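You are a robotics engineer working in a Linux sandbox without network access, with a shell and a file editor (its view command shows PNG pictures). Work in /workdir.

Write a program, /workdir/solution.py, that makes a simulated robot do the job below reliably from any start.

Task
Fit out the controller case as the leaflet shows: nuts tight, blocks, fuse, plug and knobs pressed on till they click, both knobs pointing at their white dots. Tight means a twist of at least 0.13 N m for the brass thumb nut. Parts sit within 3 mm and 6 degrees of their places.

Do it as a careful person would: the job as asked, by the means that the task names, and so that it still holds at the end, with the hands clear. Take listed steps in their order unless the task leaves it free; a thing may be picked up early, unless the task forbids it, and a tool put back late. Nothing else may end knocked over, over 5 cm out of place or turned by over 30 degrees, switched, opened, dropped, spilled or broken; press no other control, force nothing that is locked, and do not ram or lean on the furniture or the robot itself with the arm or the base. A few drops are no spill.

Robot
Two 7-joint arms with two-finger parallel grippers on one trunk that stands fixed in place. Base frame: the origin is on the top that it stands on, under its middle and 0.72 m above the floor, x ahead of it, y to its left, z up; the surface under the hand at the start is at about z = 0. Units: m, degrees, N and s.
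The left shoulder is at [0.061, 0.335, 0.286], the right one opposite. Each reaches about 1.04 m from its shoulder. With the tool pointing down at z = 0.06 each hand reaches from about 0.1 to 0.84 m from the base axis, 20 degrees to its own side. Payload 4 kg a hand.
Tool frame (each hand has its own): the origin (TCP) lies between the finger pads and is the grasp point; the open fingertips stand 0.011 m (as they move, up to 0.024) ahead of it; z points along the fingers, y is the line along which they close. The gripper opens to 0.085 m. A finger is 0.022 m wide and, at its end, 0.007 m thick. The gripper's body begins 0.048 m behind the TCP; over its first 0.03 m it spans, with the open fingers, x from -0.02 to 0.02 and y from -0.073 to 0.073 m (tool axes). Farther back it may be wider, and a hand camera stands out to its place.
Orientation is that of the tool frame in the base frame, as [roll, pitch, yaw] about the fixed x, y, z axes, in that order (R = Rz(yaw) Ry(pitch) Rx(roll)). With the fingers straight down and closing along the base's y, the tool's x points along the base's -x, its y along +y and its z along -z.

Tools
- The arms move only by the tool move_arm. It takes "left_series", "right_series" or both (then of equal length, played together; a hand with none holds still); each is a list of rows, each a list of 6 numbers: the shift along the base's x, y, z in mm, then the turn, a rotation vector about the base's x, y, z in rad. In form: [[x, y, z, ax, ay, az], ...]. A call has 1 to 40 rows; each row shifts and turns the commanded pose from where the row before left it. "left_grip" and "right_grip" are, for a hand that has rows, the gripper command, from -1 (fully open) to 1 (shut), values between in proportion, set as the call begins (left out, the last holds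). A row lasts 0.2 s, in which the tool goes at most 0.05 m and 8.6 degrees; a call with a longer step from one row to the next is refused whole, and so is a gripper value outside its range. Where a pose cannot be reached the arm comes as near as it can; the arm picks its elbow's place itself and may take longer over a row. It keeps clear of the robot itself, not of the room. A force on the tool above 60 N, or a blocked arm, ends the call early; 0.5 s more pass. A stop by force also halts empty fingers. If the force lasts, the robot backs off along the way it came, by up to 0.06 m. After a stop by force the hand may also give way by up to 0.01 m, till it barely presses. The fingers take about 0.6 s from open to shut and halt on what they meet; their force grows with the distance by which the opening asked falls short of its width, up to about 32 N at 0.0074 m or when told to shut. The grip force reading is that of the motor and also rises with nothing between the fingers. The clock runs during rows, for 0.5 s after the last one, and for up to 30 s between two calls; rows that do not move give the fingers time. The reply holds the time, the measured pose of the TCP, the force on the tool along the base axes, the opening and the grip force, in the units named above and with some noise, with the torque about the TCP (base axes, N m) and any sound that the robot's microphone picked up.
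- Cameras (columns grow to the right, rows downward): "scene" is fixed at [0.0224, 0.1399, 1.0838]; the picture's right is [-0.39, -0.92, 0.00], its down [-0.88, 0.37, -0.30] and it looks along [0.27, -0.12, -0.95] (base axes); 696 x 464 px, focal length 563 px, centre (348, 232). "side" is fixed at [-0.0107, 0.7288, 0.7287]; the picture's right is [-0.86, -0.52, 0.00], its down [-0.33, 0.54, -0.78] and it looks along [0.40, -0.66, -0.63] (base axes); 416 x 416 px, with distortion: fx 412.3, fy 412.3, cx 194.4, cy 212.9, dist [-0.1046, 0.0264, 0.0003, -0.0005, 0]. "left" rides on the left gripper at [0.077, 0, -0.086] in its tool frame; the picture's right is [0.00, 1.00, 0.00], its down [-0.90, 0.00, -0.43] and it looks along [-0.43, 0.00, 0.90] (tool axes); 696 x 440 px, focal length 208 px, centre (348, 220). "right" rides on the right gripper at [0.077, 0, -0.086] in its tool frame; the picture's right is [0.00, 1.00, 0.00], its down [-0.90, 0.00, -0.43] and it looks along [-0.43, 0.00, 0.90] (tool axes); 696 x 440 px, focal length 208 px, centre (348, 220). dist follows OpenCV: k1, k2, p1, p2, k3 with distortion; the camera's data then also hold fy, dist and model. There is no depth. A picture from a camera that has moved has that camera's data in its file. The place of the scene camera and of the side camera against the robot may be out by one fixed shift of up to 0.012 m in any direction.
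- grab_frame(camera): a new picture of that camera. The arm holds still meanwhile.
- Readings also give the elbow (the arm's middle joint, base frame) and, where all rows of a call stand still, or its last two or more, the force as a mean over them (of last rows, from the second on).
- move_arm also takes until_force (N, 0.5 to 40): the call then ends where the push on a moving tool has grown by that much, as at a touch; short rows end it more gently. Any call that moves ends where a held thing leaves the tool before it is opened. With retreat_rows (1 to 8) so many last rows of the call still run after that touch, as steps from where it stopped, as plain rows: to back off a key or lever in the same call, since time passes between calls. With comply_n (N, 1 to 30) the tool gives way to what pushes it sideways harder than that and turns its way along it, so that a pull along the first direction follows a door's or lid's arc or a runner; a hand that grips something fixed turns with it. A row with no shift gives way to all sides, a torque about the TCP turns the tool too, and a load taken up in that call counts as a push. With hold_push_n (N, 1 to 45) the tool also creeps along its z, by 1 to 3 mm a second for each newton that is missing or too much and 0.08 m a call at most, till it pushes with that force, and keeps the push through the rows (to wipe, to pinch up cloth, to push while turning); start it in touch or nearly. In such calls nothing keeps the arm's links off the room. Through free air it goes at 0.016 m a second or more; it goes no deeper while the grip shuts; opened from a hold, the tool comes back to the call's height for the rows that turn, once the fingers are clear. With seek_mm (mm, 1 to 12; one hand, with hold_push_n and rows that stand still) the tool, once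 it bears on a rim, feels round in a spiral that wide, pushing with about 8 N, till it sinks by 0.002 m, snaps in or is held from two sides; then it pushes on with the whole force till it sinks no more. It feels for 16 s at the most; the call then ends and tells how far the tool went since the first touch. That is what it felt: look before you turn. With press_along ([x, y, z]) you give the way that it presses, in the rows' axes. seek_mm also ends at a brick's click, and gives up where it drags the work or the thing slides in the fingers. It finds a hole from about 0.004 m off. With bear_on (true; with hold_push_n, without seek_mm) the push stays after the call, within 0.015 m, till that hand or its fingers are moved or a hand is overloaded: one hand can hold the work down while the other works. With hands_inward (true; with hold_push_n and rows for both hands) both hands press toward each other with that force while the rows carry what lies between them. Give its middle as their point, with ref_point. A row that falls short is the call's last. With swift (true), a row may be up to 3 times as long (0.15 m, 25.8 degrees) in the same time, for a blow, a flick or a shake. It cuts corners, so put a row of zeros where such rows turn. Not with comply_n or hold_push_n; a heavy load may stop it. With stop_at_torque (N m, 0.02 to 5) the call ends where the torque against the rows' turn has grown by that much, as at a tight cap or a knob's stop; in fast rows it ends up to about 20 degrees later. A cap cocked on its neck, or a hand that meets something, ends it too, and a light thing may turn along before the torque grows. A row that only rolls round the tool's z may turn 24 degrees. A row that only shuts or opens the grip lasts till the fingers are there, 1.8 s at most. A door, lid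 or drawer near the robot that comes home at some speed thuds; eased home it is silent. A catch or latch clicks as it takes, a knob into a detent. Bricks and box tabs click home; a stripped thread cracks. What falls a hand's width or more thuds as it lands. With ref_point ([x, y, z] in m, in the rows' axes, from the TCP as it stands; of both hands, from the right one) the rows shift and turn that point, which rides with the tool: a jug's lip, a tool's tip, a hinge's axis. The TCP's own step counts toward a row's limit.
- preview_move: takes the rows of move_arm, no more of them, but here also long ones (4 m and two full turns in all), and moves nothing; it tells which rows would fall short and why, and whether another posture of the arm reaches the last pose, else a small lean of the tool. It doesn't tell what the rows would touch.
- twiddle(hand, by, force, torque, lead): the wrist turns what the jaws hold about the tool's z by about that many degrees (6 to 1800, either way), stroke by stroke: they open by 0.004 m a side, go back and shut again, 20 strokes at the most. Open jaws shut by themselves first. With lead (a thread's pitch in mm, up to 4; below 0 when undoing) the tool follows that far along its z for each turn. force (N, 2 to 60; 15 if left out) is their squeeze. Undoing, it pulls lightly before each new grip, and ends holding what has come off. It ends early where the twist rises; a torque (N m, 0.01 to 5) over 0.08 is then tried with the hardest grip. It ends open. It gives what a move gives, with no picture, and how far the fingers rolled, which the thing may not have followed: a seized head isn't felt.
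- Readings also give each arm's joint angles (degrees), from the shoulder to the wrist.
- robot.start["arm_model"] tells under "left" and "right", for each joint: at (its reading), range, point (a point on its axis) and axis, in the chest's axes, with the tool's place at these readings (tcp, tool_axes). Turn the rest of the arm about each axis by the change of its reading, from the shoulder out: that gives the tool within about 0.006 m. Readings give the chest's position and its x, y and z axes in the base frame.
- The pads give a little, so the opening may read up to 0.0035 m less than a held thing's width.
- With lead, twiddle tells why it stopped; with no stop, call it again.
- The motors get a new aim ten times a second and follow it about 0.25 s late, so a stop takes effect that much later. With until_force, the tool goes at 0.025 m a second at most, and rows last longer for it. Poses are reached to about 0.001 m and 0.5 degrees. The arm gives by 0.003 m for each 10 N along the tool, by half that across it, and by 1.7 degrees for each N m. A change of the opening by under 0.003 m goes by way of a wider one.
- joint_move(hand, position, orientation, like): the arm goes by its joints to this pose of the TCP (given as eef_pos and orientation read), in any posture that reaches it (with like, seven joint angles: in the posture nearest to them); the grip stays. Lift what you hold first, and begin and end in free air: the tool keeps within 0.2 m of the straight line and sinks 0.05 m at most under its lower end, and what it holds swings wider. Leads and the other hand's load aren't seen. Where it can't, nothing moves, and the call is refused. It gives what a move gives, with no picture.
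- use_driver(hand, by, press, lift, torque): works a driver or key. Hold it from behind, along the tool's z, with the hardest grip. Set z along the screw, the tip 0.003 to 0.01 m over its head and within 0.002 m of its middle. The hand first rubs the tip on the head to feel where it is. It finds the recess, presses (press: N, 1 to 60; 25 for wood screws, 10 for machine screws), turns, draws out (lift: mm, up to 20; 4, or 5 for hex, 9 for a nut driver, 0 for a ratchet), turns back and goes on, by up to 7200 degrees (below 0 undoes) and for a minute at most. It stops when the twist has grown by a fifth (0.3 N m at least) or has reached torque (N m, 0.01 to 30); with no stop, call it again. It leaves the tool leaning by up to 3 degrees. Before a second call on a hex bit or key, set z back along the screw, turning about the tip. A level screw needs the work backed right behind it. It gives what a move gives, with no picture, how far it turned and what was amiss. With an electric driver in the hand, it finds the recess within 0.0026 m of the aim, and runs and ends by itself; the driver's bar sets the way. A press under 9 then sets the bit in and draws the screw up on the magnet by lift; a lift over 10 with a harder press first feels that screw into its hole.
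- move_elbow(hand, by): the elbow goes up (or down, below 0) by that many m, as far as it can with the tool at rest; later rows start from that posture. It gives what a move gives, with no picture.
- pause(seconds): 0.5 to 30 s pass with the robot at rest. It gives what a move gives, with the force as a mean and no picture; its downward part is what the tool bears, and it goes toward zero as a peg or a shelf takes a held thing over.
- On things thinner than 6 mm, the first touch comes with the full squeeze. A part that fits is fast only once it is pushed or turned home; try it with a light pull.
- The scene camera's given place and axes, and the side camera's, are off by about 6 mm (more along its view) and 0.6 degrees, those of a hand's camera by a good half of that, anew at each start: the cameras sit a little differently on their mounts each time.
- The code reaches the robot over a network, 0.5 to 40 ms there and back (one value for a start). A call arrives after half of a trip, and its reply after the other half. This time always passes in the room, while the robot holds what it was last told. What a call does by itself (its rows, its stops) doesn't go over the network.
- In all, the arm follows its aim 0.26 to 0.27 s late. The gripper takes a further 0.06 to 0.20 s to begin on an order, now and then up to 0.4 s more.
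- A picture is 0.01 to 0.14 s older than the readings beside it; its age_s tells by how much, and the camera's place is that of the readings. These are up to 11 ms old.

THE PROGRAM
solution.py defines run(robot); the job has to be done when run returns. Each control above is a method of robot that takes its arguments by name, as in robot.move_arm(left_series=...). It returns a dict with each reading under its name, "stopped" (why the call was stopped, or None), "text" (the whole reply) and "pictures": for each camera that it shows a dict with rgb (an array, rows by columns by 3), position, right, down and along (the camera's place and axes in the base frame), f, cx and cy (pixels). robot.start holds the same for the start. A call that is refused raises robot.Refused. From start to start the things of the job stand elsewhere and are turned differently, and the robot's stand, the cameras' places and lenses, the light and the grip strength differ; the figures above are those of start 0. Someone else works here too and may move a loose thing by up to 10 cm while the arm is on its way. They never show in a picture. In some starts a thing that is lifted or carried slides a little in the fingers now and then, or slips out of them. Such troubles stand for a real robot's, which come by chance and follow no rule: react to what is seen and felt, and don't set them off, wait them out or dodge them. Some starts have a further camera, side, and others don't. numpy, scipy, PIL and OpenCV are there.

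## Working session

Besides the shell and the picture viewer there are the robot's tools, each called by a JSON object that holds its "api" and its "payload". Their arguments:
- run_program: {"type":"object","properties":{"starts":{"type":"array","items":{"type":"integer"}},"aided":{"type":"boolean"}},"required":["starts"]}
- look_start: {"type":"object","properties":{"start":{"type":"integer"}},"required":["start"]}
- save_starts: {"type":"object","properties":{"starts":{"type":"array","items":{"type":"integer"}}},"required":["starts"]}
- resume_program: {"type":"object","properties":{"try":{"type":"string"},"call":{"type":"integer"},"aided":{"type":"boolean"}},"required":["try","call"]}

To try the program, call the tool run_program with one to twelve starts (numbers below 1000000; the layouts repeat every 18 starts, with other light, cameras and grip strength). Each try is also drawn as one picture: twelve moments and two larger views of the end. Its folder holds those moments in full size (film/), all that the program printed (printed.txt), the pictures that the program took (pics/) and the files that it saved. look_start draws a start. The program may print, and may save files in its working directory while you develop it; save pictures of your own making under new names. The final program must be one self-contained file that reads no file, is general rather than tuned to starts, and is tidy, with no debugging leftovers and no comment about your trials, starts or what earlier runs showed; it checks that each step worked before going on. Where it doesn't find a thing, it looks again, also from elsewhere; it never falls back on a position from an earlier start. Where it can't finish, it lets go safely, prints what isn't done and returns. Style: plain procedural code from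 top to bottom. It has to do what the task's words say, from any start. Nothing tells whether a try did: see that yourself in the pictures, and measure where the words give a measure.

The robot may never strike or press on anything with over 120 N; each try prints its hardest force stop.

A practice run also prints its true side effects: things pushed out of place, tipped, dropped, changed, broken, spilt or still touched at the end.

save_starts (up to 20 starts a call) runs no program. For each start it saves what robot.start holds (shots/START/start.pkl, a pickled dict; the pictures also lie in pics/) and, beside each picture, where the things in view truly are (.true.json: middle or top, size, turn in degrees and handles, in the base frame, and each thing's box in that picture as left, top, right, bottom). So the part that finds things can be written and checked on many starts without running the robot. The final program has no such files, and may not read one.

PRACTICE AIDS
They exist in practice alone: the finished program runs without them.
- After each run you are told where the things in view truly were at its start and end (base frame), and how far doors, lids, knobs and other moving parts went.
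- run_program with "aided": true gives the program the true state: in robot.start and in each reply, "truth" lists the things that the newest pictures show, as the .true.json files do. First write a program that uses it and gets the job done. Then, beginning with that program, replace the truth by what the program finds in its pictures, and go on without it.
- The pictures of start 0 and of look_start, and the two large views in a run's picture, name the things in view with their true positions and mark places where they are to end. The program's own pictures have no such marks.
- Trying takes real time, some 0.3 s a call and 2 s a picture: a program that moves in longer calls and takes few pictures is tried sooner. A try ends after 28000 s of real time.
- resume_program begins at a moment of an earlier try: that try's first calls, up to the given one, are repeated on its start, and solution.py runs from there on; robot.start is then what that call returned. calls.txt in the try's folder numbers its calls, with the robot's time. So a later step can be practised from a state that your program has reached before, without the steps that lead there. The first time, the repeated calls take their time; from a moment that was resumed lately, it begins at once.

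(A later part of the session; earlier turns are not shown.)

```bash
cd /workdir && cat src/c_look.py src/c_see.py src/e_job.py
```

```text
# ---------------------------------------------------------------- taking pictures

LENS = np.array([77.0, 0.0, -86.0])


def take_picture(hand):
    """A view from this hand's camera, once the arm has settled."""
    act("pause", seconds=0.5)
    return view_of(S.robot.grab_frame(camera=hand)["pictures"][hand], hand)


def in_sight(eye, target, boxes):
    ray = np.linspace(target + (0, 0, 12), eye, 50)[3:]
    return distance(np.c_[ray, np.zeros(len(ray))], boxes) > 0


def vantage(hand, eyes, target, yaws):
    """The cost and pose of the handiest way to see the target with the camera at one of the eyes."""
    boxes, balls, now = obstacles(hand), gripper(85), joints(hand)
    options = []
    for eye in eyes:
        if target[2] < 50 and not in_sight(eye, target, boxes):
            continue
        for yaw, lean in itertools.product(yaws, (0, 20, 40, -20)):
            T = turn("z", yaw) @ turn("y", -lean) @ DOWN
            T[:3, 3] = eye - T[:3, :3] @ LENS
            x, y, z = T[:3, :3].T @ (target - eye)
            if T[2, 3] > HOVER - 25 and -0.42 < x / z < 0.3 and abs(y) < 0.8 * z:
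                q = solve(hand, T)
                if q is not None and abs(q[4]) < 70:
                    options.append((np.abs(q - now).max() + abs(lean) + norm(target - eye) / 2, q, T))
    for cost, q, T in sorted(options, key=lambda option: option[0]):
        if clearance(hand, q, balls, boxes) > 15 and route(hand, now, q, balls, boxes):
            return cost + 70 * (hand != S.working), T
    return np.inf, None


def look(target, eyes, hands, yaws=range(0, 360, 30)):
    """A view of the target from one of the eyes, or None if no hand gets there."""
    (_, T), hand = min(((vantage(hand, eyes, target, yaws), hand) for hand in hands), key=lambda pair: pair[0][0])
    if T is None:
        return None
    take_turn(hand)
    rise(hand)
    travel(hand, T)
    return take_picture(hand)


def look_around(target, heights, count):
    """Up to count views of the target from well different directions."""
    start = np.random.uniform(0, 45)
    eyes = np.vstack([apply(flat(*target[:2], start), circle(radius * height, 8, height))
                      for radius in (0.3, 0.55, 0.85) for height in heights])
    views = []
    while len(views) < count:
        view = look(target, eyes, [views[0].hand] if views else S.hands)
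        view = view or look(target, eyes, S.hands)
        if view is None:
            break
        views.append(view)
        rays, taken = eyes - target, camera(view)[:3, 3] - target
        eyes = eyes[rays @ taken < np.cos(np.radians(25)) * norm(rays, axis=1) * norm(taken)]
    return views


# ---------------------------------------------------------------- pictures

def view_of(picture, hand=None):
    """A picture with its camera; the pixels that the fingers cover are marked as not free."""
    u, _, v = np.linalg.svd(np.array([picture["right"], picture["down"], picture["along"]]).T)
    given = shift(*np.array(picture["position"]) * 1000)
    given[:3, :3] = u @ v
    rgb = picture["rgb"].astype(np.float32)
    view = SimpleNamespace(rgb=rgb, given=given, hand=hand, f=picture["f"], free=np.ones(rgb.shape[:2], np.float32),
                           centre=np.array([picture["cx"], picture["cy"]]) - 0.5)
    if hand:
        balls = gripper(opening(hand))
        for side in (-1, 1):
            finger = balls[(balls[:, 3] == 0) & (balls[:, 1] * side >= 0), :3]
            for piece in (finger[finger[:, 2] > -25], finger[finger[:, 2] < -10]):
                hull = cv2.convexHull(project(view, apply(where(hand), piece)).astype(np.int32))
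                cv2.fillConvexPoly(view.free, hull, 0)
        view.free[360:] = 0
        view.free = cv2.erode(view.free, np.ones((7, 7)))
    return view


def camera(view):
    return view.given @ S.mount[view.hand]


def project(view, points):
    T = camera(view)
    p = (points - T[:3, 3]) @ T[:3, :3]
    return p[..., :2] / np.maximum(p[..., 2:], 1e-3) * view.f + view.centre


def ground(view, pixels, z):
    """Where the rays through these pixels meet the level plane at height z."""
    T = camera(view)
    rays = (np.asarray(pixels) - view.centre) / view.f @ T[:3, :2].T + T[:3, 2]
    return T[:3, 3] + rays * (z - T[2, 3]) / np.minimum(rays[..., 2:], -1e-3)


def sample(image, pixels):
    """The image's values at a 2-D array of pixel positions; zero outside."""
    pixels = np.clip(pixels, -9, 9999).astype(np.float32)
    return cv2.remap(image, pixels[..., 0], pixels[..., 1], cv2.INTER_LINEAR)


def plane(T, half_x, half_y, step):
    """A raster of points in the x-y plane of a frame, x along its columns."""
    x, y = np.meshgrid(np.arange(-half_x, half_x + step / 2, step), np.arange(-half_y, half_y + step / 2, step))
    return apply(T, np.stack([x, y, 0 * x], -1))


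def sweep(feature, points, step, pattern, half, yaws):
    """The best score and flat pose of a pattern(x, y) on a feature map over a raster of points."""
    best = (-np.inf, None)
    for yaw in yaws:
        local = plane(turn("z", -yaw), half, half, step)
        template = pattern(local[..., 0], local[..., 1]).astype(np.float32)
        _, score, _, (i, j) = cv2.minMaxLoc(cv2.matchTemplate(feature, template, cv2.TM_CCORR))
        if score > best[0]:
            x, y, z = points[j + len(local) // 2, i + len(local) // 2]
            best = (score, flat(x, y, yaw, z))
    return best


def spot(view, T, radii, reach):
    """The pixel of a round mark near the origin of T, or None.

    radii: where it turns from dark to bright, and back to dark.
    """
    step, size = 0.4, 0.4 * np.ceil((radii[1] + (2 if radii[1] < 99 else -94)) / 0.4)
    pixels = project(view, plane(T, size + reach, size + reach, step))
    n = len(pixels) // 2
    if sample(view.free, pixels)[n - 6:n + 7, n - 6:n + 7].min() < 1:
        return None
    r = norm(plane(np.eye(4), size, size, step), axis=2)
    template = cv2.GaussianBlur(((r >= radii[0]) & (r < radii[1])).astype(np.float32), (0, 0), 1.5)
    match = cv2.matchTemplate(sample(view.rgb.sum(2), pixels), template, cv2.TM_CCOEFF_NORMED)
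    _, score, _, (i, j) = cv2.minMaxLoc(match)
    if score < 0.65 or min(i, j) == 0 or max(i, j) == len(match) - 1:
        return None
    fine = [(c - a) / (2 * (2 * b - a - c) + 1e-9) for a, b, c in (match[j, i - 1:i + 2], match[j - 1:j + 2, i])]
    return project(view, apply(T, np.r_[(np.array([i, j]) + fine) * step - reach, 0]))


def sightings(views, T, marks, reach):
    found = [(view, point, spot(view, T @ shift(*point), radii, reach)) for view in views for point, radii in marks]
    return [f for f in found if f[2] is not None]


def misfit(seen, T):
    return np.concatenate([project(view, apply(T, point)) - pixel for view, point, pixel in seen])


# ---------------------------------------------------------------- the case

def rim_pattern(x, y):
    d = np.abs(np.maximum(np.abs(x) - 136.5, np.abs(y) - 87))
    line, beside = d < 3.5, (d > 7) & (d < 16)
    return line / line.sum() - beside / beside.sum()


def guess_case(view):
    """The score and pose of the likeliest rim: a bright line in the blue channel."""
    points = plane(shift(450, 0, RIM), 600, 900, 3)
    pixels = project(view, points)
    blue = np.log(sample(view.rgb[..., 2], pixels) + 20)
    ridge = np.clip(cv2.morphologyEx(blue, cv2.MORPH_TOPHAT, np.ones((5, 5))), 0, 0.25)
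    ridge *= cv2.erode(sample(view.free, pixels), np.ones((5, 5)))
    return sweep(ridge, points, 3, rim_pattern, 183, np.arange(-90, 90, 2))


def calibrate(hand, views):
    """Fit the camera's true seat on the hand, and the case's pose, to the four lid screw holes."""
    marks = [(hole, (2.6, 99)) for hole in CASE_HOLES]
    before, spread = S.mount[hand], np.array([4, 4, 4, 0.4, 0.4, 0.4])
    x = np.r_[np.zeros(6), S.case[:2, 3], heading(S.case[:2, 0])]

    def residuals(x):
        S.mount[hand] = nudge(x[:6])
        return np.r_[misfit(seen, flat(*x[6:])), 0.15 * x[:6] / spread]

    for reach, scale in ((16, 3), (6, 0.5), (2, 0.2)):
        seen = sightings(views, flat(*x[6:]), marks, reach)
        if len(seen) < 8:
            S.mount[hand] = before
            return None
        x = least_squares(residuals, x, loss="soft_l1", f_scale=scale).x
    if np.median(np.abs(residuals(x))) > 0.4:
        S.mount[hand] = before
        return None
    S.debug = (len(seen), np.sqrt(np.mean(residuals(x) ** 2)), x)
    return flat(*x[6:])


# ---------------------------------------------------------------- choosing grasps

def upright(T):
    return T[2, 2] > 0.9


def lean_of(T):
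    return np.degrees(np.arccos(np.clip(-T[2, 2], -1, 1)))


def height_of(kind, T):
    return np.abs(T[2, :3]) @ SIZE[kind]


def spans(thing, firm):
    """Where the fingers can close on a thing: heading, width, offset along its side, and skew.

    A firm grasp is square and in the middle. Across its short side the plug is pinched beside its lead.
    """
    R, size = thing.T[:3, :3], SIZE[thing.kind]
    if thing.kind in ROUND and abs(R[2, 2]) > 0.9:
        return [(across, size[0], 0, 0) for across in range(0, 360, 15)]
    loose = not firm and thing.kind not in ROUND + ("board",)
    offsets = [(0, -8, 8) if loose else (0,)] * 2
    if thing.kind == "plug":
        offsets[0] = (-14, 14) if loose else ()
    if thing.kind == "board":
        offsets[1] = ()
    skews = (0, -15, 15) if loose and upright(thing.T) else (0,)
    return [(heading(R[:, i]) + flip + skew, size[i], offset, abs(skew)) for i in (0, 1) if abs(R[2, i]) < 0.5
            for flip in (0, 180) for offset in offsets[i] for skew in skews]


def room(hand, T, gap, boxes):
    """The clearance at a low tool pose and at hover height over it; below zero if it won't do."""
    low, balls = solve(hand, T), gripper(gap)
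    high = None if low is None else solve(hand, at_height(T, HOVER))
    if high is None or np.abs(high - low).max() > 45 or apply(T, balls[:, :3])[:, 2].min() < 1.5:
        return -1.0
    return min(clearance(hand, q, balls, boxes) for q in (low, high))


def under_lead(balls):
    """Whether any of the balls would lift the lead on its way up."""
    d = S.lead[:, None] - balls[:, :3]
    return ((norm(d[..., :2], axis=2) < balls[:, 3] + 7) & (d[..., 2] > -balls[:, 3] - 2)).any()


def entry_for(hand, thing, T, width, gap, boxes):
    """The sideways shift at which to come down and go up again clear of the lead, and its cost."""
    balls = carried(T, np.vstack([gripper(gap), gripper(width)]))
    if thing.kind == "plug":
        return np.zeros(3), 0
    balls = np.vstack([balls, carried(thing.T, outline(thing.kind))])
    for aside in (0, 25, -25, 45, -45):
        entry = aside * np.cross(T[:3, 1], (0, 0, 1))
        if not under_lead(balls + np.r_[entry, 0]) and all(
                room(hand, shift(*entry * k) @ T, gap, boxes) > 3 for k in (0.5, 1) if aside):
            return entry, 4 * abs(aside)
    return np.zeros(3), 1000


def grasps(thing, leans, firm):
    """The ways in which the hands can take a thing where it lies, the handiest first."""
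    height, ways = height_of(thing.kind, thing.T), []
    tips = 12 if thing.kind == "board" else np.clip(height - 11, 3, 8) if upright(thing.T) else 2.5
    for hand in S.hands:
        boxes = obstacles(hand, thing)
        for (across, width, offset, skew), lean in itertools.product(spans(thing, firm), leans):
            c, s = np.cos(np.radians(lean)), np.sin(np.radians(lean))
            middle = flat(*thing.T[:2, 3], across - 90, thing.T[2, 3] - height / 2 + tips + 9 * c + 11 * abs(s))
            for back in (0, 3, 6, 9) if lean and not upright(thing.T) else (0,):
                T = middle @ shift(offset - back * np.sign(s)) @ turn("y", -lean) @ DOWN @ shift(z=-15)
                for spare in (20, 12) if skew else (20, 12, 7):
                    free = room(hand, T, width + spare, boxes)
                    if free > 1 + spare / 5:
                        entry, cost = entry_for(hand, thing, T, width, width + spare, boxes)
                        cost += 4 * abs(lean) + 6 * (20 - spare) - 6 * min(free, 10) + 10 * (back + abs(offset) + skew)
                        cost += np.abs(solve(hand, T) - joints(hand)).max() / 4 + 40 * (hand != S.working)
                        ways.append(SimpleNamespace(hand=hand, take=T, width=width, gap=width + spare, entry=entry,
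                                                    grasp=gripped(thing, T), boxes=boxes, cost=cost,
                                                    slack=6 if skew or thing.kind == "plug" else 1.5))
                        break
    return sorted(ways, key=lambda way: way.cost)


def gripped(thing, tool):
    """The thing's pose in the tool frame, once the fingers have centred and squared it."""
    H = inv(tool) @ thing.T
    H[1, 3] = 0
    axis = H[:3, np.abs(H[1, :3]).argmax()]
    if thing.kind in ROUND:
        axis = np.array([0, 1, 0]) - H[1, 2] * H[:3, 2]
    square = Rotation.align_vectors([[0, np.sign(axis[1]), 0]], [axis])[0]
    H[:3, :3] = square.as_matrix() @ H[:3, :3]
    return H


def winding(plug, way, put):
    """How far the plug is left turned from its heading on the board, counting whole turns."""
    now = wrap(heading(plug.T[:2, 1]) - heading(S.case[:2, 1]))
    near = apply(inv(plug.T), S.lead[norm(S.lead - plug.T[:3, 3], axis=1) < 40])
    if abs(now) > 120 and near[:, 1].sum() * now < 0:
        now -= 360 * np.sign(now)
    path = [links(way.hand, q)[2] for q in np.linspace(solve(way.hand, way.take), solve(way.hand, put), 12)]
    return abs(now + sum(wrap(heading(b[:2, 1]) - heading(a[:2, 1])) for a, b in zip(path, path[1:])))


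def fitting_plan(thing, seats):
    """The handiest way to bring a thing straight to one of the seats, or None."""
    plans = []
    for leans in ((0,), (15, -15, 30, -30), (45, -45)):
        for way, seat in itertools.product(grasps(thing, leans, True)[:60], seats):
            put = seat @ inv(way.grasp)
            free = room(way.hand, put, way.width + 8, way.boxes) if lean_of(put) <= STEEPEST[thing.kind] else -1
            if free < 1.5 or thing.kind == "plug" and winding(thing, way, put) > 180:
                continue
            roll = solve(way.hand, put)[6]
            cost = way.cost + 4 * lean_of(put) - 6 * min(free, 8)
            cost += 3 * (SIDE[way.hand] * roll + 160) if thing.kind == "nut" else abs(
                roll - solve(way.hand, way.take)[6]) / 4
            plans.append((cost, way, seat))
        if any(cost < 300 for cost, _, _ in plans):
            break
    return min(plans, key=lambda plan: plan[0], default=None)


def free_spots(thing):
    """Bare places on the bench, well apart, where a thing can be set down; the handiest first."""
    boxes, need = obstacles(S.working, thing), 140 if thing.kind == "board" else 45
    local = grid(np.arange(-200, 161, 20), np.arange(-400, 341, 20), [5])
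    points = apply(S.case, local[np.abs(local[:, 1]) > 125 + need])
    spots = []
    for p in sorted(points, key=lambda p: norm(p - S.case[:3, 3]) + norm(p - thing.T[:3, 3]) / 2):
        if len(spots) == 12 or any(norm(p[:2] - spot) < 50 for spot in spots):
            continue
        if thing.kind == "plug":
            handy = norm(p - apply(S.case, SWITCH)) < 260 and apply(inv(S.case), p)[1] > 0
        else:
            handy = not under_lead(np.r_[p, need][None])
        if handy and distance(np.r_[p, 0][None], boxes) > need and bare(p, need):
            spots.append(p[:2])
    return spots


def landing(thing, grasp, spot, yaw):
    """The pose in which a thing so held can be set down: upright, or as near to it as the wrist can tip it."""
    lean = wrap(heading((-grasp[2, 2], -grasp[0, 2])))
    while abs(lean) > 50:
        lean -= 90 * np.sign(lean)
    R = turn("z", yaw) @ turn("y", -lean) @ DOWN @ grasp
    R[:3, 3] = *spot, height_of(thing.kind, R) / 2
    return R


def staging_plan(thing, seats):
    """The handiest way to move a thing to a free spot from which it can be fitted, or None."""
    ways, spots, useless = grasps(thing, (0, 15, -15, 30, -30, 45, -45), False), free_spots(thing), set()
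    ways.sort(key=lambda way: way.cost - 400 * landing(thing, way.grasp, (0, 0), 0)[2, 2])
    for way in ways[:80]:
        turns = heading(way.take[:2, 1]) - 90 + np.array([0, 45, -45, 90, -90, 135, -135, 180])
        for (i, spot), yaw in itertools.product(enumerate(spots), turns):
            goal = landing(thing, way.grasp, spot, yaw)
            put = goal @ inv(way.grasp)
            if i in useless or room(way.hand, put, way.width + 10, way.boxes) < 5:
                continue
            if thing.kind == "plug" and winding(thing, way, put) > 140:
                continue
            there, thing.T = thing.T, goal
            good = not upright(goal) or fitting_plan(thing, seats) is not None
            thing.T = there
            if good:
                return way.cost, way, goal
            useless.add(i)
    return None


# ---------------------------------------------------------------- taking and setting down

def sink(hand, depth, force):
    """Go straight down, or till something pushes back."""
    slide(hand, (0, 0, -depth), step=3.0, until_force=force)


def pick(thing, way):
    """Take the thing this way, after a last look at it, and lift it."""
    hand, entry = way.hand, shift(*way.entry)
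    take_turn(hand)
    grip(hand, way.gap)
    travel(hand, at_height(entry @ way.take, HOVER))
    step_to(hand, shift(z=45) @ entry @ way.take)
    before = thing.T
    confirm(hand, thing)
    spin = 0 if thing.kind in ROUND and abs(before[2, 2]) > 0.9 else heading((thing.T @ inv(before))[:2, 0])
    take = flat(*thing.T[:2, 3], spin) @ shift(*-before[:2, 3]) @ way.take
    step_to(hand, shift(z=28) @ entry @ take)
    sink(hand, 28, 5)
    if way.entry.any():
        slide(hand, -way.entry, step=3.0, until_force=5)
    if norm(where(hand)[:3, 3] - take[:3, 3]) > 4.5:
        raise Trouble(f"the fingers met something beside the {thing.kind}")
    grip(hand, 0)
    if not -4.5 < opening(hand) - way.width < way.slack:
        grip(hand, way.gap)
        raise Trouble(f"the fingers didn't close on the {thing.kind} alone")
    thing.grasp, thing.gap, S.held = gripped(thing, where(hand)), opening(hand), thing
    if way.entry.any():
        slide(hand, (0, 0, 2))
        slide(hand, way.entry, step=4.0)
    slide(hand, (0, 0, 12), step=4.0)
    rise(hand)


def bring(hand, thing, goal, above):
    """Carry the held thing to a height over its goal, allowing for how it sits in the fingers."""
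    travel(hand, at_height(goal @ inv(thing.grasp), HOVER), thing)
    for _ in range(3):
        before = thing.grasp
        check_hold(hand, thing)
        T = shift(z=above) @ goal @ inv(thing.grasp)
        if where(hand)[2, 3] < T[2, 3] + 10 and np.abs(thing.grasp - before).max() < 0.5:
            return
        step_to(hand, T)


def let_go(hand, thing):
    thing.T, S.held = where(hand) @ thing.grasp, None
    grip(hand, thing.gap + 9)
    slide(hand, (0, 0, 30), step=8.0)
    rise(hand)


def set_down(hand, thing, goal):
    bring(hand, thing, goal, 14)
    sink(hand, 20, 3)
    let_go(hand, thing)


def recover():
    """After a mishap: raise the hand, and put down what it holds."""
    hand, thing = S.working, S.held
    S.aim[hand] = where(hand)
    rise(hand)
    if thing is not None:
        boxes, now = obstacles(hand, thing), heading(where(hand)[:2, 1]) - 90
        for spot, yaw in itertools.product(free_spots(thing), (0, 45, -45, 90, -90, 135, -135, 180)):
            goal = landing(thing, thing.grasp, spot, now + yaw)
            put = goal @ inv(thing.grasp)
            if room(hand, shift(z=8) @ put, thing.gap + 10, boxes) > 5:
                return set_down(hand, thing, goal)
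        raise Trouble(f"there is no room to put the {thing.kind} down")


# ---------------------------------------------------------------- fitting

def over_seat(hand, thing, seat):
    return (where(hand) @ thing.grasp)[2, 3] - seat[2, 3]


def feel_in(hand, force, reach):
    """Feel round for the hole, and push the held part into it."""
    down = {} if lean_of(where(hand)) < 3 else {"press_along": [0, 0, -1]}
    rows(hand, [np.zeros(6)] * 2, hold_push_n=force, seek_mm=reach, **down)


def lay_board(hand, thing, seat):
    bring(hand, thing, seat, 20)
    sink(hand, 24, 7)
    if over_seat(hand, thing, seat) > 3:
        feel_in(hand, 7, 4)
    if over_seat(hand, thing, seat) > 4:
        raise Trouble("the board doesn't go over the studs")
    let_go(hand, thing)


def screw_on(hand, thing, seat):
    """Set a nut on its stud, start the thread and twist it tight."""
    bring(hand, thing, seat, 17)
    sink(hand, 15, 3)
    if over_seat(hand, thing, seat) > 6:
        feel_in(hand, 5, 3)
    T = where(hand) @ thing.grasp
    if norm(T[:2, 3] - seat[:2, 3]) > 3:
        raise Trouble("the nut came down beside its stud")
    count = int(min(40, (165 - SIDE[hand] * joints(hand)[6]) / 8))
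    rows(hand, [[0, 0, 0, 0, 0, -np.radians(8)]] * count, hold_push_n=4,
         ref_point=((T - where(hand))[:3, 3] / 1000).tolist())
    if slide(hand, (0, 0, 6), step=1.0, until_force=4) is None:
        raise Trouble("the nut's thread didn't take")
    thing.T, S.held = where(hand) @ thing.grasp, None
    grip(hand, 28)
    step_to(hand, flat(*thing.T[:2, 3], heading(where(hand)[:2, 1]) - 90, seat[2, 3] + 26) @ DOWN)
    for _ in range(6):
        stopped = act("twiddle", hand=hand, by=1800, lead=0.8, torque=0.18)
        S.aim[hand] = where(hand)
        if stopped:
            break
    slide(hand, (0, 0, 30), step=8.0)
    rise(hand)
    if not stopped or "torque" not in stopped:
        raise Trouble("the nut didn't come tight")


def press_on(hand, thing, seat):
    """Press a block, the fuse, a knob or the plug on till it clicks."""
    above = 20 if thing.kind == "knob" else 15
    bring(hand, thing, seat, above)
    S.clicked = False
    sink(hand, above + 7, 12)
    if not S.clicked:
        slide(hand, (0, 0, 3))
        feel_in(hand, 16, 3)
    if not S.clicked:
        raise Trouble(f"the {thing.kind} didn't click home")
    let_go(hand, thing)


def fit(kind, seat):
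    """Fetch a part of this kind and fit it at its seat; tells whether that worked."""
    yaws = {"nut": range(0, 360, 15), "block4": (0, 180), "block3": (0, 180), "fuse": (0, 180)}.get(kind, (0,))
    seats = [seat @ turn("z", yaw) for yaw in yaws]
    for _ in range(12):
        try:
            recover()
            thing = locate(kind)
            plan = fitting_plan(thing, seats)
            staging = staging_plan(thing, seats) if plan is None or plan[0] > 900 else None
            if staging is not None and (plan is None or staging[0] < 900):
                _, way, goal = staging
                pick(thing, way)
                set_down(way.hand, thing, goal)
                continue
            if plan is None:
                raise Trouble(f"no hand can take the {kind} where it lies")
            _, way, goal = plan
            pick(thing, way)
            {"board": lay_board, "nut": screw_on}.get(kind, press_on)(way.hand, thing, goal)
            thing.T = goal
            S.things = [other for other in S.things if other is not thing]
            S.fitted.append(thing)
            return True
        except Trouble as trouble:
            print(f"{kind}: {trouble}")
    return False
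```

```bash
cd /workdir && cat tmp/aided.py tmp/dev.py tmp/build_aided.sh tmp/env.py tmp/data.py tmp/truth.py tmp/f.sh; diff <(cat src/a_base.py src/b_arm.py src/c_look.py src/c_see.py src/e_job.py tmp/dev.py tmp/aided.py) solution.py | head
```

```text
# ---- aided stand-ins for perception
import time
EV=[]
def ev(*a):
    EV.append(f"{S.reply['time_s']:.0f} "+' '.join(str(np.round(x,1)) if isinstance(x,(float,np.ndarray)) else str(x) for x in a))
_act=act
def act(name,**k):
    st=_act(name,**k); h=k.get('hand') or ('left' if 'left_series' in k else 'right')
    heard=[l for l in S.reply['text'].splitlines() if l.startswith('heard')]
    if st or heard or name=='twiddle' or 'hold_push_n' in k or 'until_force' in k:
        ev('   ',name,{a:b for a,b in k.items() if 'series' not in a and a not in('position','orientation','like','hand','ref_point')},'->',str(st)[:110],heard,where(h)[:3,3],'lean',lean_of(where(h)),'F',np.array(S.reply[h+'_ft_force']),'gap',opening(h))
    return st
def tlist(t): return t['things'] if isinstance(t,dict) else t
def full_things(t):
    t=tlist(t); out=[]
    lead=[x for x in t if 'lead' in x['name']]
    if lead: S.truelead=np.array(lead[0]['corners'])*1000
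    for x in t:
        if x['name'] not in KIND: continue
        k=KIND[x['name']]; c=np.array(x['centre'])*1000; T=flat(c[0],c[1],x['yaw']+90,c[2])
        if k=='board': T=T@shift(SINK[0],0,0)
        elif x['tilt']>3:
            opts=[T@turn(a,s*x['tilt']) for a in 'yx' for s in (1,-1)]
            if k=='plug': T=min(opts,key=lambda o:norm(S.truelead-apply(o,(-6.5,0,4)),axis=1).min())
            else: T=min(opts,key=lambda o:abs(np.abs(o[2,:3])@SIZE[k]-1000*(x['foot_top_z'][1]-x['foot_top_z'][0])))
        out.append(SimpleNamespace(kind=k,T=T,tilt=x['tilt'],raw=x))
    return out
TAG=['']
def take_picture(hand):
    S.seen=shot(hand,TAG[0]); return view_of(LOG[-1]['pic']|{'rgb':cv2.imdecode(LOG[-1]['png'],1)},hand)
def shot(hand,tag):
    act('pause',seconds=0.5); r=snap(hand,tag); LOG[-1]['held']=None if S.held is None else (S.held.kind,S.held.grasp.copy(),S.held.gap)
    L=[x for x in tlist(r['truth']) if 'leaflet' in x['name']]
    if L: S.leaflet=flat(L[0]['centre'][0]*1000,L[0]['centre'][1]*1000,L[0]['yaw']+90)@shift(-96.5)
    return full_things(r['truth'])
def is_fitted(t): return any(norm(t.T[:3,3]-f.T[:3,3])<6 for f in S.fitted)
def survey():
    if S.working: park(S.working)
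    r=snap('scene','scene'); seen=[t for t in full_things(r['truth']) if not is_fitted(t)]
    for t in seen:
        old=[o for o in S.things if o.kind==t.kind]
        if old: min(old,key=lambda o:norm(o.T[:3,3]-t.T[:3,3])).T=t.T
        else: S.things.append(t)
def around(thing):
    kind=thing.kind
    for k in range(2):
        p=thing.T[:3,3]; TAG[0]='side '+kind; n=len(LOG); views=look_around(p,(215,280) if kind!='board' else (290,),3)
        for e in LOG[n:]: e['group']=n; e['target']=p.copy()
        seen=[t for e in LOG[n:] for t in full_things(e['truth']) if t.kind==kind and not is_fitted(t) and not any(o is not thing and norm(o.T[:3,3]-t.T[:3,3])<4 for o in S.things)]
        if not seen: raise Trouble('not seen')
        t=min(seen,key=lambda t:norm(t.T[:3,3]-p)); ev('locate',kind,t.T[:3,3],'moved',norm(t.T[:3,3]-p),'tilt',t.tilt,len(views)); thing.T=t.T
        if norm(t.T[:3,3]-p)<45: break
    return thing
def locate(kind): return around(min([t for t in S.things if t.kind==kind],key=lambda t:norm(t.T[:3,3]-S.case[:3,3])))
def confirm(hand,thing):
    seen=[t for t in shot(hand,'pre '+thing.kind) if t.kind==thing.kind and norm(t.T[:3,3]-thing.T[:3,3])<12]
    if not seen: raise Trouble('it has been moved')
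    thing.T=seen[0].T; ev('pick',hand,thing.kind,'lean',lean_of(where(hand)),'gap',opening(hand))
def check_hold(hand,thing):
    seen=[t for t in shot(hand,'hold '+thing.kind) if t.kind==thing.kind]
    if not seen: ev('hold unseen'); return
    now=where(hand)@thing.grasp; t=min(seen,key=lambda t:norm(t.T[:3,3]-now[:3,3]))
    d=apply(inv(where(hand)),t.T[:3,3])-thing.grasp[:3,3]
    ev('hold',thing.kind,'d',d,'tilt',t.tilt,'dyaw',float(wrap(t.raw['yaw']+90-heading(now[:2,0]))),'gap',opening(hand))
    if norm(d)>1.5: thing.grasp=shift(d[0],0,d[2])@thing.grasp
def bare(p,r): return p[0]>150
def setup(robot):
    S.robot=robot; S.reply=robot.start; S.clicked=False; S.working=None; S.fitted=[]; S.held=None; S.lead=np.zeros((0,3))
    S.aim={h:where(h) for h in SIDE}
    tr=tlist(robot.start['truth']); S.things=full_things(tr)
    cs=[c for c in S.truelead if abs(c[2]-57)<1.5]; yaw=45 if cs[0][0]>500 else 0
    S.case=flat(*cs[0][:2],yaw)@shift(-SWITCH[0],-SWITCH[1])
    L=[x for x in tr if 'leaflet' in x['name']]
    S.leaflet=flat(L[0]['centre'][0]*1000,L[0]['centre'][1]*1000,L[0]['yaw']+90)@shift(-96.5) if L else S.case@shift(187,0)
    S.hands=[h for h in SIDE if norm((S.case[:3,3]-shoulder(h))[:2])<800]
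    S.rest={h:rest_posture(h) for h in SIDE}
    LOG.append(dict(tag='start',truth=tr,case=S.case,pics={n:dict(pic={k:v for k,v in p.items() if k!='rgb'},png=cv2.imencode('.png',p['rgb'])[1]) for n,p in robot.start['pictures'].items()},read={k:v for k,v in S.reply.items() if k not in('pictures','text','truth','arm_model')}))
    S.mount={None:np.eye(4),'left':np.eye(4),'right':np.eye(4)}
def case_views(hand,tag='cal',n=6):
    views=[]; yaw=heading(S.case[:2,0]); C=apply(S.case,(0,0,RIM)); take_turn(hand); grip(hand,85); TAG[0]=tag
    sides=sorted((1,-1),key=lambda s:vantage(hand,[apply(S.case,(0,-20*s,290))],C,(yaw+90*s,))[0])
    for s in sides:
        for eye in ((-60,-40*s,400),(0,-20*s,290),(0,-45*s,226))[::1 if s==sides[0] else -1]:
            if len(views)<n:
                v=look(C,[apply(S.case,eye)],[hand],(yaw+90*s,))
                if v: views.append(v)
    return views
def run(robot):
    t0=time.time(); setup(robot); rng=np.random.default_rng(int(S.things[0].T[0,3]))
    try:
        for hand in S.hands:
            views=case_views(hand); c=calibrate(hand,views) if views else None
            ev('cal',hand,len(views),None if c is None else (S.debug[0],round(S.debug[1],2),S.debug[2][6:].round(1).tolist()))
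            if c is not None: S.case=c
        LOG[0]['mount']=dict(S.mount); LOG[0]['case']=S.case
        TAG[0]='survey'
        for p in ((-30,-270),(-250,-220),(-290,20),(-130,230),(100,230)):
            try: ev('survey',p,len(look_around(apply(S.case,(*p,0)),(340,),1)))
            except Trouble as e: ev('survey',e)
        S.board=S.case@shift(*BOARD_SEAT)
        ev('board',fit('board',S.board@shift(*SINK))); case_views(S.working,'board',3)
        for i,thing in enumerate(sorted(S.things,key=lambda t:t.kind=='plug')):
            for k in range(2):
                try:
                    recover(); around(thing)
                    if abs(apply(inv(S.case),thing.T[:3,3])[1])<90: break
                    ways=grasps(thing,(0,15,-15,30,-30),True)
                    if not ways: ev('no way'); break
                    w=ways[0]; pick(thing,w); h=w.hand; check_hold(h,thing)
                    if k==1 and rng.random()<0.4 and thing.kind!='plug': goal=flat(*apply(S.case,(rng.uniform(-90,100),rng.uniform(-60,60),0))[:2],0)
                    else: goal=flat(*free_spots(thing)[rng.integers(3)],0)
                    T=where(h); T[:2,3]=goal[:2,3]; T=T@turn('y',rng.choice([-25,-12,12,25]))
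                    if solve(h,T) is not None: travel(h,T,thing)
                    check_hold(h,thing); thing.T=at_height(where(h)@thing.grasp,10); S.held=None; grip(h,60); act('pause',seconds=1)
                    if k==1: around(thing)
                except Trouble as e: ev('trouble',thing.kind,e)
    finally:
        dump(); open('ev.txt','w').write('\n'.join(EV)); print('sim',S.reply['time_s'],'wall',round(time.time()-t0))

# ---- dev helpers
import pickle
KIND={'circuit board':'board','brass thumb nut':'nut','four-way terminal block':'block4','three-way terminal block':'block3','pointer knob':'knob','cube fuse':'fuse','switch plug':'plug'}
LOG=[]
def true_things(t):
    t=t['things'] if isinstance(t,dict) else t
    out=[]
    for x in t:
        if x['name'] in KIND:
            k=KIND[x['name']]; c=np.array(x['centre'])*1000
            T=flat(c[0],c[1],x['yaw']+90,c[2])
            if k=='board': T=T@shift(SINK[0],0,0)
            out.append(SimpleNamespace(kind=k,T=T,tilt=x['tilt']))
    return out
def snap(cam,tag):
    r=S.robot.grab_frame(camera=cam); p=r['pictures'][cam]
    LOG.append(dict(tag=tag,cam=cam,pic={k:v for k,v in p.items() if k!='rgb'},png=cv2.imencode('.png',p['rgb'])[1],truth=r.get('truth'),read={k:v for k,v in S.reply.items() if k not in('pictures','text','truth','arm_model')}))
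    return r
def dump(): pickle.dump(LOG,open('log.pkl','wb'))
cd /workdir; cat src/a_base.py src/b_arm.py src/c_look.py src/c_see.py src/e_job.py tmp/dev.py tmp/aided.py > solution.py
import sys,time; sys.path.insert(0,'/workdir/tmp')
from data import *
exec(''.join(open(f'/workdir/src/{n}.py').read() for n in SRC))
np.set_printoptions(suppress=True,precision=2,linewidth=200)
import json
S.mount={None:np.eye(4),'left':np.eye(4),'right':np.eye(4)}
def mk(e):
    S.reply=e['read']; return view_of(e['pic'],e['cam'])
def truecase(L):
    lead=[x for x in L[0]['truth'] if 'lead' in x['name']][0]; cs=[c for c in lead['corners'] if abs(c[2]-0.057)<0.0015]
    c=np.array(cs[0])*1000-SWITCH; return flat(c[0],c[1],0)
import pickle,glob,cv2,numpy as np
def load(run):
    L=pickle.load(open(f'/workdir/runs/{run}/log.pkl','rb'))
    for e in L:
        if 'pics' in e:
            for p in e['pics'].values(): p['pic']['rgb']=cv2.imdecode(p['png'],1)
        elif 'png' in e: e['pic']['rgb']=cv2.imdecode(e['png'],1)
    return L
def sheet(ims,n,fn='/workdir/tmp/a.png'):
    ims=list(ims)
    while len(ims)%n: ims.append(ims[0]*0)
    cv2.imwrite(fn,np.vstack([np.hstack(ims[i:i+n]) for i in range(0,len(ims),n)])[...,::-1])
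RUNS=sorted([r.split('/')[-1] for r in glob.glob('/workdir/runs/01[23]_*')],key=lambda r:int(r.split('start')[1]))
def tt(e):
    t=e['truth']; return t['things'] if isinstance(t,dict) else t
import json,glob,pickle,numpy as np
def things(s):
    out=[]
    for f in sorted(glob.glob(f'/workdir/shots/{s}/pics/*.true.json')):
        for t in json.load(open(f))['things']:
            if not any(o['name']==t['name'] and np.allclose(o['centre'],t['centre'],atol=0.002) for o in out): out.append(t)
    return out
if __name__=='__main__':
    ab={'circuit board':'B','brass thumb nut':'n','four-way terminal block':'b4','three-way terminal block':'b3','pointer knob':'k','cube fuse':'F','switch plug':'P','controller leaflet':'L'}
    for s in range(18):
        T=things(s); st=pickle.load(open(f'/workdir/shots/{s}/start.pkl','rb'))
        lead=[t for t in T if 'lead' in t['name']]
        c=np.array(lead[0]['corners'][0][:2])+[0.1175,-0.057] if lead else None
        print(s,'case',np.round(c,3),' '.join(f"{ab[t['name']]}({t['centre'][0]:.2f},{t['centre'][1]:.2f}"+(f",{t['yaw']+90:.0f}" if ab[t['name']] not in 'nk' else '')+')' for t in T if t['name'] in ab), 'LH',np.round(st['left_eef_pos'],2),'RH',np.round(st['right_eef_pos'],2), list(st['pictures']))
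f () 
{ 
    awk -v a=$2 -v b=$3 '$1>=a && $1<=b' runs/$1/ev.txt | sed -E "s/; the commanded pose is now the measured one//; s/; the commanded pose.*\[\] \[/ [/; s/stopped in row/row/; s/\((left|right) hand\)//; s/move_arm//; s/'//g; s/ +/ /g; s/the force on the tool changed by as much as was asked/touch/; s/it sank and bears again, or is held from two sides/sank/;s/; the commanded pose is now t//" | cut -c1-170;
    echo
}
```

{"api": "run_program", "payload": {"starts": [2,3,5,6,7,8,16,17], "aided": true}}

```text
start 2: the program ran to its end; ended at 695 s after 595 calls; force stops 0; side effects: kit plug is still touched; kit lead is still touched; picture: runs/020_start2/film.png
truly, at the start (base frame, m): circuit board middle [0.339, -0.224, 0.018], turned -61.0 degrees; brass thumb nut middle [0.312, 0.337, 0.008], turned 61.0 degrees; brass thumb nut middle [0.452, 0.353, 0.008], turned -62.0 degrees; brass thumb nut middle [0.485, 0.218, 0.008], turned 92.0 degrees; four-way terminal block middle [0.284, 0.245, 0.011], turned 78.0 degrees; three-way terminal block middle [0.428, 0.297, 0.011], turned 24.0 degrees; four-way terminal block middle [0.375, 0.214, 0.011], turned -126.0 degrees; pointer knob middle [0.474, 0.264, 0.01], turned -73.0 degrees; pointer knob middle [0.552, 0.279, 0.01], turned -83.0 degrees; cube fuse middle [0.107, -0.027, 0.011], turned 69.0 degrees; switch plug middle [0.491, 0.162, 0.009], turned -6.0 degrees; orange switch lead middle [0.377, 0.11, 0.038]; controller leaflet middle [0.679, 0.01, 0.133], turned -90.0 degrees; folded orange t-shirt middle [0.398, 0.548, 0.029], turned -89.0 degrees; folded orange t-shirt middle [0.405, 0.551, 0.009], turned -91.0 degrees
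truly, at the end (base frame, m): circuit board middle [0.405, 0.01, 0.049], turned -90.0 degrees; brass thumb nut middle [0.467, 0.216, 0.008], turned -146.0 degrees; brass thumb nut middle [0.527, 0.351, 0.009], turned 55.0 degrees; brass thumb nut middle [0.37, -0.151, 0.009], turned -19.0 degrees; four-way terminal block middle [0.177, 0.13, 0.008], turned -135.0 degrees; three-way terminal block middle [0.355, 0.234, 0.014], turned -152.0 degrees; four-way terminal block middle [0.246, 0.151, 0.008], turned -14.0 degrees; pointer knob middle [0.332, 0.127, 0.007], turned -60.0 degrees; pointer knob middle [0.482, 0.186, 0.007], turned 68.0 degrees; cube fuse middle [0.107, -0.027, 0.011], turned 69.0 degrees; switch plug middle [0.22, 0.21, 0.012], turned 133.0 degrees; orange switch lead middle [0.29, 0.137, 0.035]; folded orange t-shirt middle [0.398, 0.548, 0.029], turned -89.0 degrees; folded orange t-shirt middle [0.405, 0.551, 0.009], turned -91.0 degrees
sim 695.5 wall 843

start 3: the program ran to its end; ended at 742 s after 664 calls; force stops 0; side effects: none; picture: runs/020_start3/film.png
truly, at the start (base frame, m): circuit board middle [0.384, -0.3, 0.018], turned -174.0 degrees; brass thumb nut middle [0.227, 0.247, 0.008], turned 52.0 degrees; brass thumb nut middle [0.328, 0.297, 0.008], turned -7.0 degrees; brass thumb nut middle [0.441, 0.236, 0.008], turned 128.0 degrees; four-way terminal block middle [0.179, 0.174, 0.011], turned -51.0 degrees; three-way terminal block middle [0.349, 0.232, 0.011], turned -2.0 degrees; four-way terminal block middle [0.387, 0.284, 0.011], turned 80.0 degrees; pointer knob middle [0.432, 0.292, 0.01], turned 144.0 degrees; pointer knob middle [0.556, 0.297, 0.01], turned -29.0 degrees; cube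 fuse middle [0.205, -0.359, 0.011], turned 128.0 degrees; switch plug middle [0.393, 0.214, 0.009], turned 74.0 degrees; folded orange t-shirt middle [0.399, 0.548, 0.029], turned -89.0 degrees; orange switch lead middle [0.35, 0.134, 0.03]; folded orange t-shirt middle [0.406, 0.551, 0.009], turned -91.0 degrees; controller leaflet middle [0.656, -0.051, 0.133], turned -86.0 degrees
truly, at the end (base frame, m): circuit board middle [0.405, 0.01, 0.049], turned -90.0 degrees; brass thumb nut middle [0.231, 0.163, 0.008], turned -5.0 degrees; brass thumb nut middle [0.315, 0.31, 0.009], turned -21.0 degrees; brass thumb nut middle [0.443, 0.214, 0.009], turned -152.0 degrees; four-way terminal block middle [0.145, 0.171, 0.011], turned 119.0 degrees; three-way terminal block middle [0.436, 0.133, 0.008], turned 70.0 degrees; four-way terminal block middle [0.392, -0.058, 0.044], turned -164.0 degrees; pointer knob middle [0.386, 0.009, 0.043], turned 126.0 degrees; pointer knob middle [0.353, 0.144, 0.007], turned 67.0 degrees; cube fuse middle [0.489, -0.117, 0.007], turned -121.0 degrees; switch plug middle [0.42, 0.203, 0.009], turned 53.0 degrees; orange switch lead middle [0.356, 0.127, 0.031]; folded orange t-shirt middle [0.399, 0.548, 0.029], turned -89.0 degrees; folded orange t-shirt middle [0.406, 0.551, 0.009], turned -91.0 degrees
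sim 741.5 wall 892

start 5: the program ran to its end; ended at 897 s after 748 calls; force stops 0; side effects: none; picture: runs/020_start5/film.png
truly, at the start (base frame, m): circuit board middle [0.313, -0.232, 0.018], turned 88.0 degrees; brass thumb nut middle [0.169, 0.325, 0.008], turned 67.0 degrees; brass thumb nut middle [0.298, 0.227, 0.008], turned -81.0 degrees; brass thumb nut middle [0.491, 0.223, 0.008], turned -32.0 degrees; four-way terminal block middle [0.245, 0.161, 0.011], turned -58.0 degrees; three-way terminal block middle [0.303, 0.287, 0.011], turned -103.0 degrees; four-way terminal block middle [0.375, 0.212, 0.011], turned -95.0 degrees; pointer knob middle [0.551, 0.301, 0.01], turned -15.0 degrees; pointer knob middle [0.6, 0.31, 0.01], turned 88.0 degrees; cube fuse middle [0.322, -0.362, 0.011], turned 99.0 degrees; switch plug middle [0.464, 0.165, 0.009], turned 141.0 degrees; controller leaflet middle [0.669, 0.028, 0.133], turned -92.0 degrees; orange switch lead middle [0.372, 0.138, 0.041]; folded orange t-shirt middle [0.398, 0.548, 0.029], turned -89.0 degrees; folded orange t-shirt middle [0.405, 0.551, 0.009], turned -91.0 degrees
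truly, at the end (base frame, m): circuit board middle [0.405, 0.01, 0.049], turned -90.0 degrees; brass thumb nut middle [0.395, 0.055, 0.042], turned -137.0 degrees; brass thumb nut middle [0.308, -0.028, 0.042], turned -170.0 degrees; brass thumb nut middle [0.39, 0.009, 0.042], turned -180.0 degrees; four-way terminal block middle [0.5, 0.009, 0.044], turned -53.0 degrees; three-way terminal block middle [0.448, -0.017, 0.044], turned -86.0 degrees; four-way terminal block middle [0.415, 0.211, 0.008], turned 4.0 degrees; pointer knob middle [0.258, 0.113, 0.007], turned -131.0 degrees; pointer knob middle [0.363, 0.149, 0.01], turned 138.0 degrees; cube fuse middle [0.466, -0.057, 0.047], turned 104.0 degrees; switch plug middle [0.459, 0.123, 0.009], turned 114.0 degrees; controller leaflet middle [0.669, 0.028, 0.133], turned -92.0 degrees; orange switch lead middle [0.372, 0.125, 0.038]; folded orange t-shirt middle [0.398, 0.548, 0.029], turned -89.0 degrees; folded orange t-shirt middle [0.405, 0.551, 0.009], turned -91.0 degrees
sim 896.5 wall 1046

start 6: the program ran to its end; ended at 866 s after 728 calls; force stops 0; side effects: none; picture: runs/020_start6/film.png
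truly, at the start (base frame, m): circuit board middle [0.272, -0.185, 0.018], turned -81.0 degrees; brass thumb nut middle [0.243, 0.218, 0.008], turned -113.0 degrees; brass thumb nut middle [0.398, 0.297, 0.008], turned 86.0 degrees; brass thumb nut middle [0.481, 0.293, 0.008], turned -154.0 degrees; four-way terminal block middle [0.181, 0.197, 0.011], turned -132.0 degrees; three-way terminal block middle [0.302, 0.243, 0.011], turned -110.0 degrees; four-way terminal block middle [0.422, 0.21, 0.011], turned -97.0 degrees; pointer knob middle [0.48, 0.236, 0.01], turned 77.0 degrees; pointer knob middle [0.377, 0.243, 0.01], turned -173.0 degrees; cube fuse middle [0.317, -0.33, 0.011], turned -110.0 degrees; switch plug middle [0.462, 0.136, 0.009], turned 141.0 degrees; folded orange t-shirt middle [0.399, 0.548, 0.029], turned -89.0 degrees; orange switch lead middle [0.371, 0.13, 0.038]; folded orange t-shirt middle [0.406, 0.551, 0.009], turned -91.0 degrees; controller leaflet middle [0.656, -0.081, 0.133], turned -93.0 degrees
truly, at the end (base frame, m): circuit board middle [0.405, 0.01, 0.049], turned -90.0 degrees; brass thumb nut middle [0.364, 0.144, 0.009], turned 132.0 degrees; brass thumb nut middle [0.265, 0.163, 0.008], turned -153.0 degrees; brass thumb nut middle [0.448, 0.375, 0.009], turned -144.0 degrees; four-way terminal block middle [0.178, 0.196, 0.011], turned -132.0 degrees; three-way terminal block middle [0.336, -0.025, 0.044], turned 91.0 degrees; four-way terminal block middle [0.405, 0.197, 0.008], turned -53.0 degrees; pointer knob middle [0.343, -0.052, 0.041], turned 179.0 degrees; pointer knob middle [0.535, 0.238, 0.01], turned 101.0 degrees; cube fuse middle [0.48, -0.103, 0.007], turned -109.0 degrees; switch plug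 middle [0.443, 0.177, 0.01], turned 140.0 degrees; orange switch lead middle [0.358, 0.145, 0.038]; folded orange t-shirt middle [0.399, 0.548, 0.029], turned -89.0 degrees; folded orange t-shirt middle [0.406, 0.551, 0.009], turned -91.0 degrees; controller leaflet middle [0.656, -0.081, 0.133], turned -93.0 degrees
sim 865.9 wall 1012

start 7: the program ran to its end; ended at 966 s after 813 calls; force stops 0; side effects: none; picture: runs/020_start7/film.png
truly, at the start (base frame, m): circuit board middle [0.226, -0.376, 0.018], turned -11.0 degrees; brass thumb nut middle [0.311, 0.347, 0.008], turned -123.0 degrees; brass thumb nut middle [0.35, 0.303, 0.008], turned 74.0 degrees; brass thumb nut middle [0.344, 0.189, 0.008], turned -148.0 degrees; four-way terminal block middle [0.249, 0.152, 0.011], turned 8.0 degrees; three-way terminal block middle [0.268, 0.232, 0.011], turned -46.0 degrees; four-way terminal block middle [0.429, 0.138, 0.011], turned 139.0 degrees; pointer knob middle [0.547, 0.226, 0.01], turned 26.0 degrees; pointer knob middle [0.608, 0.247, 0.01], turned -159.0 degrees; cube fuse middle [0.44, -0.251, 0.011], turned 132.0 degrees; switch plug middle [0.456, 0.183, 0.007], turned 9.0 degrees; orange switch lead middle [0.354, 0.149, 0.042]; controller leaflet middle [0.677, -0.008, 0.133], turned -88.0 degrees; folded orange t-shirt middle [0.399, 0.548, 0.029], turned -89.0 degrees; folded orange t-shirt middle [0.406, 0.551, 0.009], turned -91.0 degrees
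truly, at the end (base frame, m): circuit board middle [0.405, 0.01, 0.049], turned -90.0 degrees; brass thumb nut middle [0.451, 0.212, 0.008], turned -121.0 degrees; brass thumb nut middle [0.324, 0.291, 0.008], turned -49.0 degrees; brass thumb nut middle [0.395, 0.28, 0.009], turned 177.0 degrees; four-way terminal block middle [0.255, 0.33, 0.011], turned 106.0 degrees; three-way terminal block middle [0.287, -0.046, 0.029], turned -170.0 degrees; four-way terminal block middle [0.219, 0.193, 0.008], turned -91.0 degrees; pointer knob middle [0.411, -0.023, 0.041], turned -33.0 degrees; pointer knob middle [0.381, 0.061, 0.041], turned -29.0 degrees; cube fuse middle [0.361, -0.3, 0.007], turned -10.0 degrees; switch plug middle [0.399, 0.259, 0.011], turned 83.0 degrees; orange switch lead middle [0.335, 0.163, 0.036]; folded orange t-shirt middle [0.399, 0.548, 0.029], turned -89.0 degrees; folded orange t-shirt middle [0.406, 0.551, 0.009], turned -91.0 degrees; controller leaflet middle [0.677, -0.008, 0.133], turned -88.0 degrees
sim 966.4 wall 1113

start 8: the program ran to its end; ended at 943 s after 799 calls; force stops 0; side effects: none; picture: runs/020_start8/film.png
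truly, at the start (base frame, m): circuit board middle [0.29, -0.234, 0.018], turned -141.0 degrees; brass thumb nut middle [0.076, 0.187, 0.008], turned 179.0 degrees; brass thumb nut middle [0.388, 0.254, 0.008], turned -34.0 degrees; brass thumb nut middle [0.422, 0.184, 0.008], turned 94.0 degrees; four-way terminal block middle [0.079, 0.105, 0.011], turned 135.0 degrees; three-way terminal block middle [0.343, 0.211, 0.011], turned -105.0 degrees; four-way terminal block middle [0.297, 0.219, 0.011], turned -174.0 degrees; pointer knob middle [0.356, 0.144, 0.01], turned 175.0 degrees; pointer knob middle [0.452, 0.308, 0.01], turned -159.0 degrees; cube fuse middle [0.149, -0.403, 0.011], turned 177.0 degrees; switch plug middle [0.016, 0.111, 0.012], turned -159.0 degrees; controller leaflet middle [0.575, -0.006, 0.133], turned -92.0 degrees; folded orange t-shirt middle [0.299, 0.548, 0.029], turned -89.0 degrees; folded orange t-shirt middle [0.306, 0.551, 0.009], turned -91.0 degrees; orange switch lead middle [0.12, 0.122, 0.043]
truly, at the end (base frame, m): circuit board middle [0.305, 0.01, 0.049], turned -90.0 degrees; brass thumb nut middle [0.092, 0.242, 0.009], turned 151.0 degrees; brass thumb nut middle [0.236, 0.035, 0.041], turned 39.0 degrees; brass thumb nut middle [0.475, 0.175, 0.009], turned 132.0 degrees; four-way terminal block middle [0.377, -0.167, 0.008], turned 59.0 degrees; three-way terminal block middle [0.306, -0.055, 0.041], turned -99.0 degrees; four-way terminal block middle [0.342, -0.052, 0.051], turned 138.0 degrees; pointer knob middle [0.378, -0.019, 0.041], turned -149.0 degrees; pointer knob middle [0.22, 0.122, 0.007], turned -15.0 degrees; cube fuse middle [0.265, -0.222, 0.007], turned -39.0 degrees; switch plug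 middle [0.325, 0.207, 0.014], turned 101.0 degrees; orange switch lead middle [0.273, 0.133, 0.043]; controller leaflet middle [0.575, -0.006, 0.133], turned -92.0 degrees; folded orange t-shirt middle [0.299, 0.548, 0.029], turned -89.0 degrees; folded orange t-shirt middle [0.306, 0.551, 0.009], turned -91.0 degrees
sim 943.3 wall 1096

start 16: the program ran to its end; ended at 835 s after 722 calls; force stops 0; side effects: none; picture: runs/020_start16/film.png
truly, at the start (base frame, m): circuit board middle [0.354, -0.234, 0.018], turned -151.0 degrees; brass thumb nut middle [0.155, 0.251, 0.008], turned 179.0 degrees; brass thumb nut middle [0.447, 0.248, 0.008], turned 170.0 degrees; brass thumb nut middle [0.291, 0.234, 0.008], turned -153.0 degrees; four-way terminal block middle [0.087, 0.203, 0.011], turned -111.0 degrees; three-way terminal block middle [0.2, 0.265, 0.011], turned 63.0 degrees; four-way terminal block middle [0.275, 0.154, 0.011], turned -41.0 degrees; pointer knob middle [0.467, 0.314, 0.01], turned 162.0 degrees; pointer knob middle [0.51, 0.3, 0.01], turned 64.0 degrees; cube fuse middle [0.153, -0.079, 0.011], turned 170.0 degrees; switch plug middle [0.392, 0.214, 0.009], turned 127.0 degrees; orange switch lead middle [0.337, 0.167, 0.041]; folded orange t-shirt middle [0.398, 0.548, 0.029], turned -89.0 degrees; folded orange t-shirt middle [0.405, 0.551, 0.009], turned -91.0 degrees; controller leaflet middle [0.682, 0.068, 0.133], turned -90.0 degrees
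truly, at the end (base frame, m): circuit board middle [0.405, 0.01, 0.049], turned -90.0 degrees; brass thumb nut middle [0.433, 0.201, 0.008], turned 4.0 degrees; brass thumb nut middle [0.469, 0.244, 0.008], turned 159.0 degrees; brass thumb nut middle [0.284, 0.279, 0.009], turned 167.0 degrees; four-way terminal block middle [0.241, 0.208, 0.008], turned -46.0 degrees; three-way terminal block middle [0.195, 0.145, 0.008], turned 86.0 degrees; four-way terminal block middle [0.352, -0.005, 0.044], turned 156.0 degrees; pointer knob middle [0.366, 0.081, 0.041], turned 163.0 degrees; pointer knob middle [0.276, 0.041, 0.028], turned 130.0 degrees; cube fuse middle [0.153, -0.079, 0.011], turned 170.0 degrees; switch plug middle [0.392, 0.214, 0.009], turned 132.0 degrees; orange switch lead middle [0.335, 0.167, 0.04]; folded orange t-shirt middle [0.398, 0.548, 0.029], turned -89.0 degrees; folded orange t-shirt middle [0.405, 0.551, 0.009], turned -91.0 degrees; controller leaflet middle [0.682, 0.068, 0.133], turned -90.0 degrees
sim 834.5 wall 977

start 17: the program ran to its end; ended at 575 s after 493 calls; force stops 0; side effects: none; picture: runs/020_start17/film.png
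truly, at the start (base frame, m): circuit board middle [0.195, -0.571, 0.018], turned -130.0 degrees; brass thumb nut middle [0.222, 0.069, 0.008], turned 41.0 degrees; brass thumb nut middle [0.341, 0.089, 0.008], turned 29.0 degrees; brass thumb nut middle [0.489, 0.029, 0.008], turned -14.0 degrees; four-way terminal block middle [0.165, -0.097, 0.011], turned -88.0 degrees; three-way terminal block middle [0.408, 0.004, 0.011], turned -77.0 degrees; four-way terminal block middle [0.338, 0.018, 0.011], turned -114.0 degrees; pointer knob middle [0.475, -0.107, 0.01], turned 74.0 degrees; pointer knob middle [0.43, -0.056, 0.01], turned 146.0 degrees; cube fuse middle [0.249, -0.397, 0.011], turned -121.0 degrees; switch plug middle [0.439, -0.095, 0.009], turned -84.0 degrees; controller leaflet middle [0.61, -0.243, 0.133], turned -90.0 degrees; orange switch lead middle [0.309, -0.128, 0.03]
truly, at the end (base frame, m): 
sim 574.8 wall 680
```

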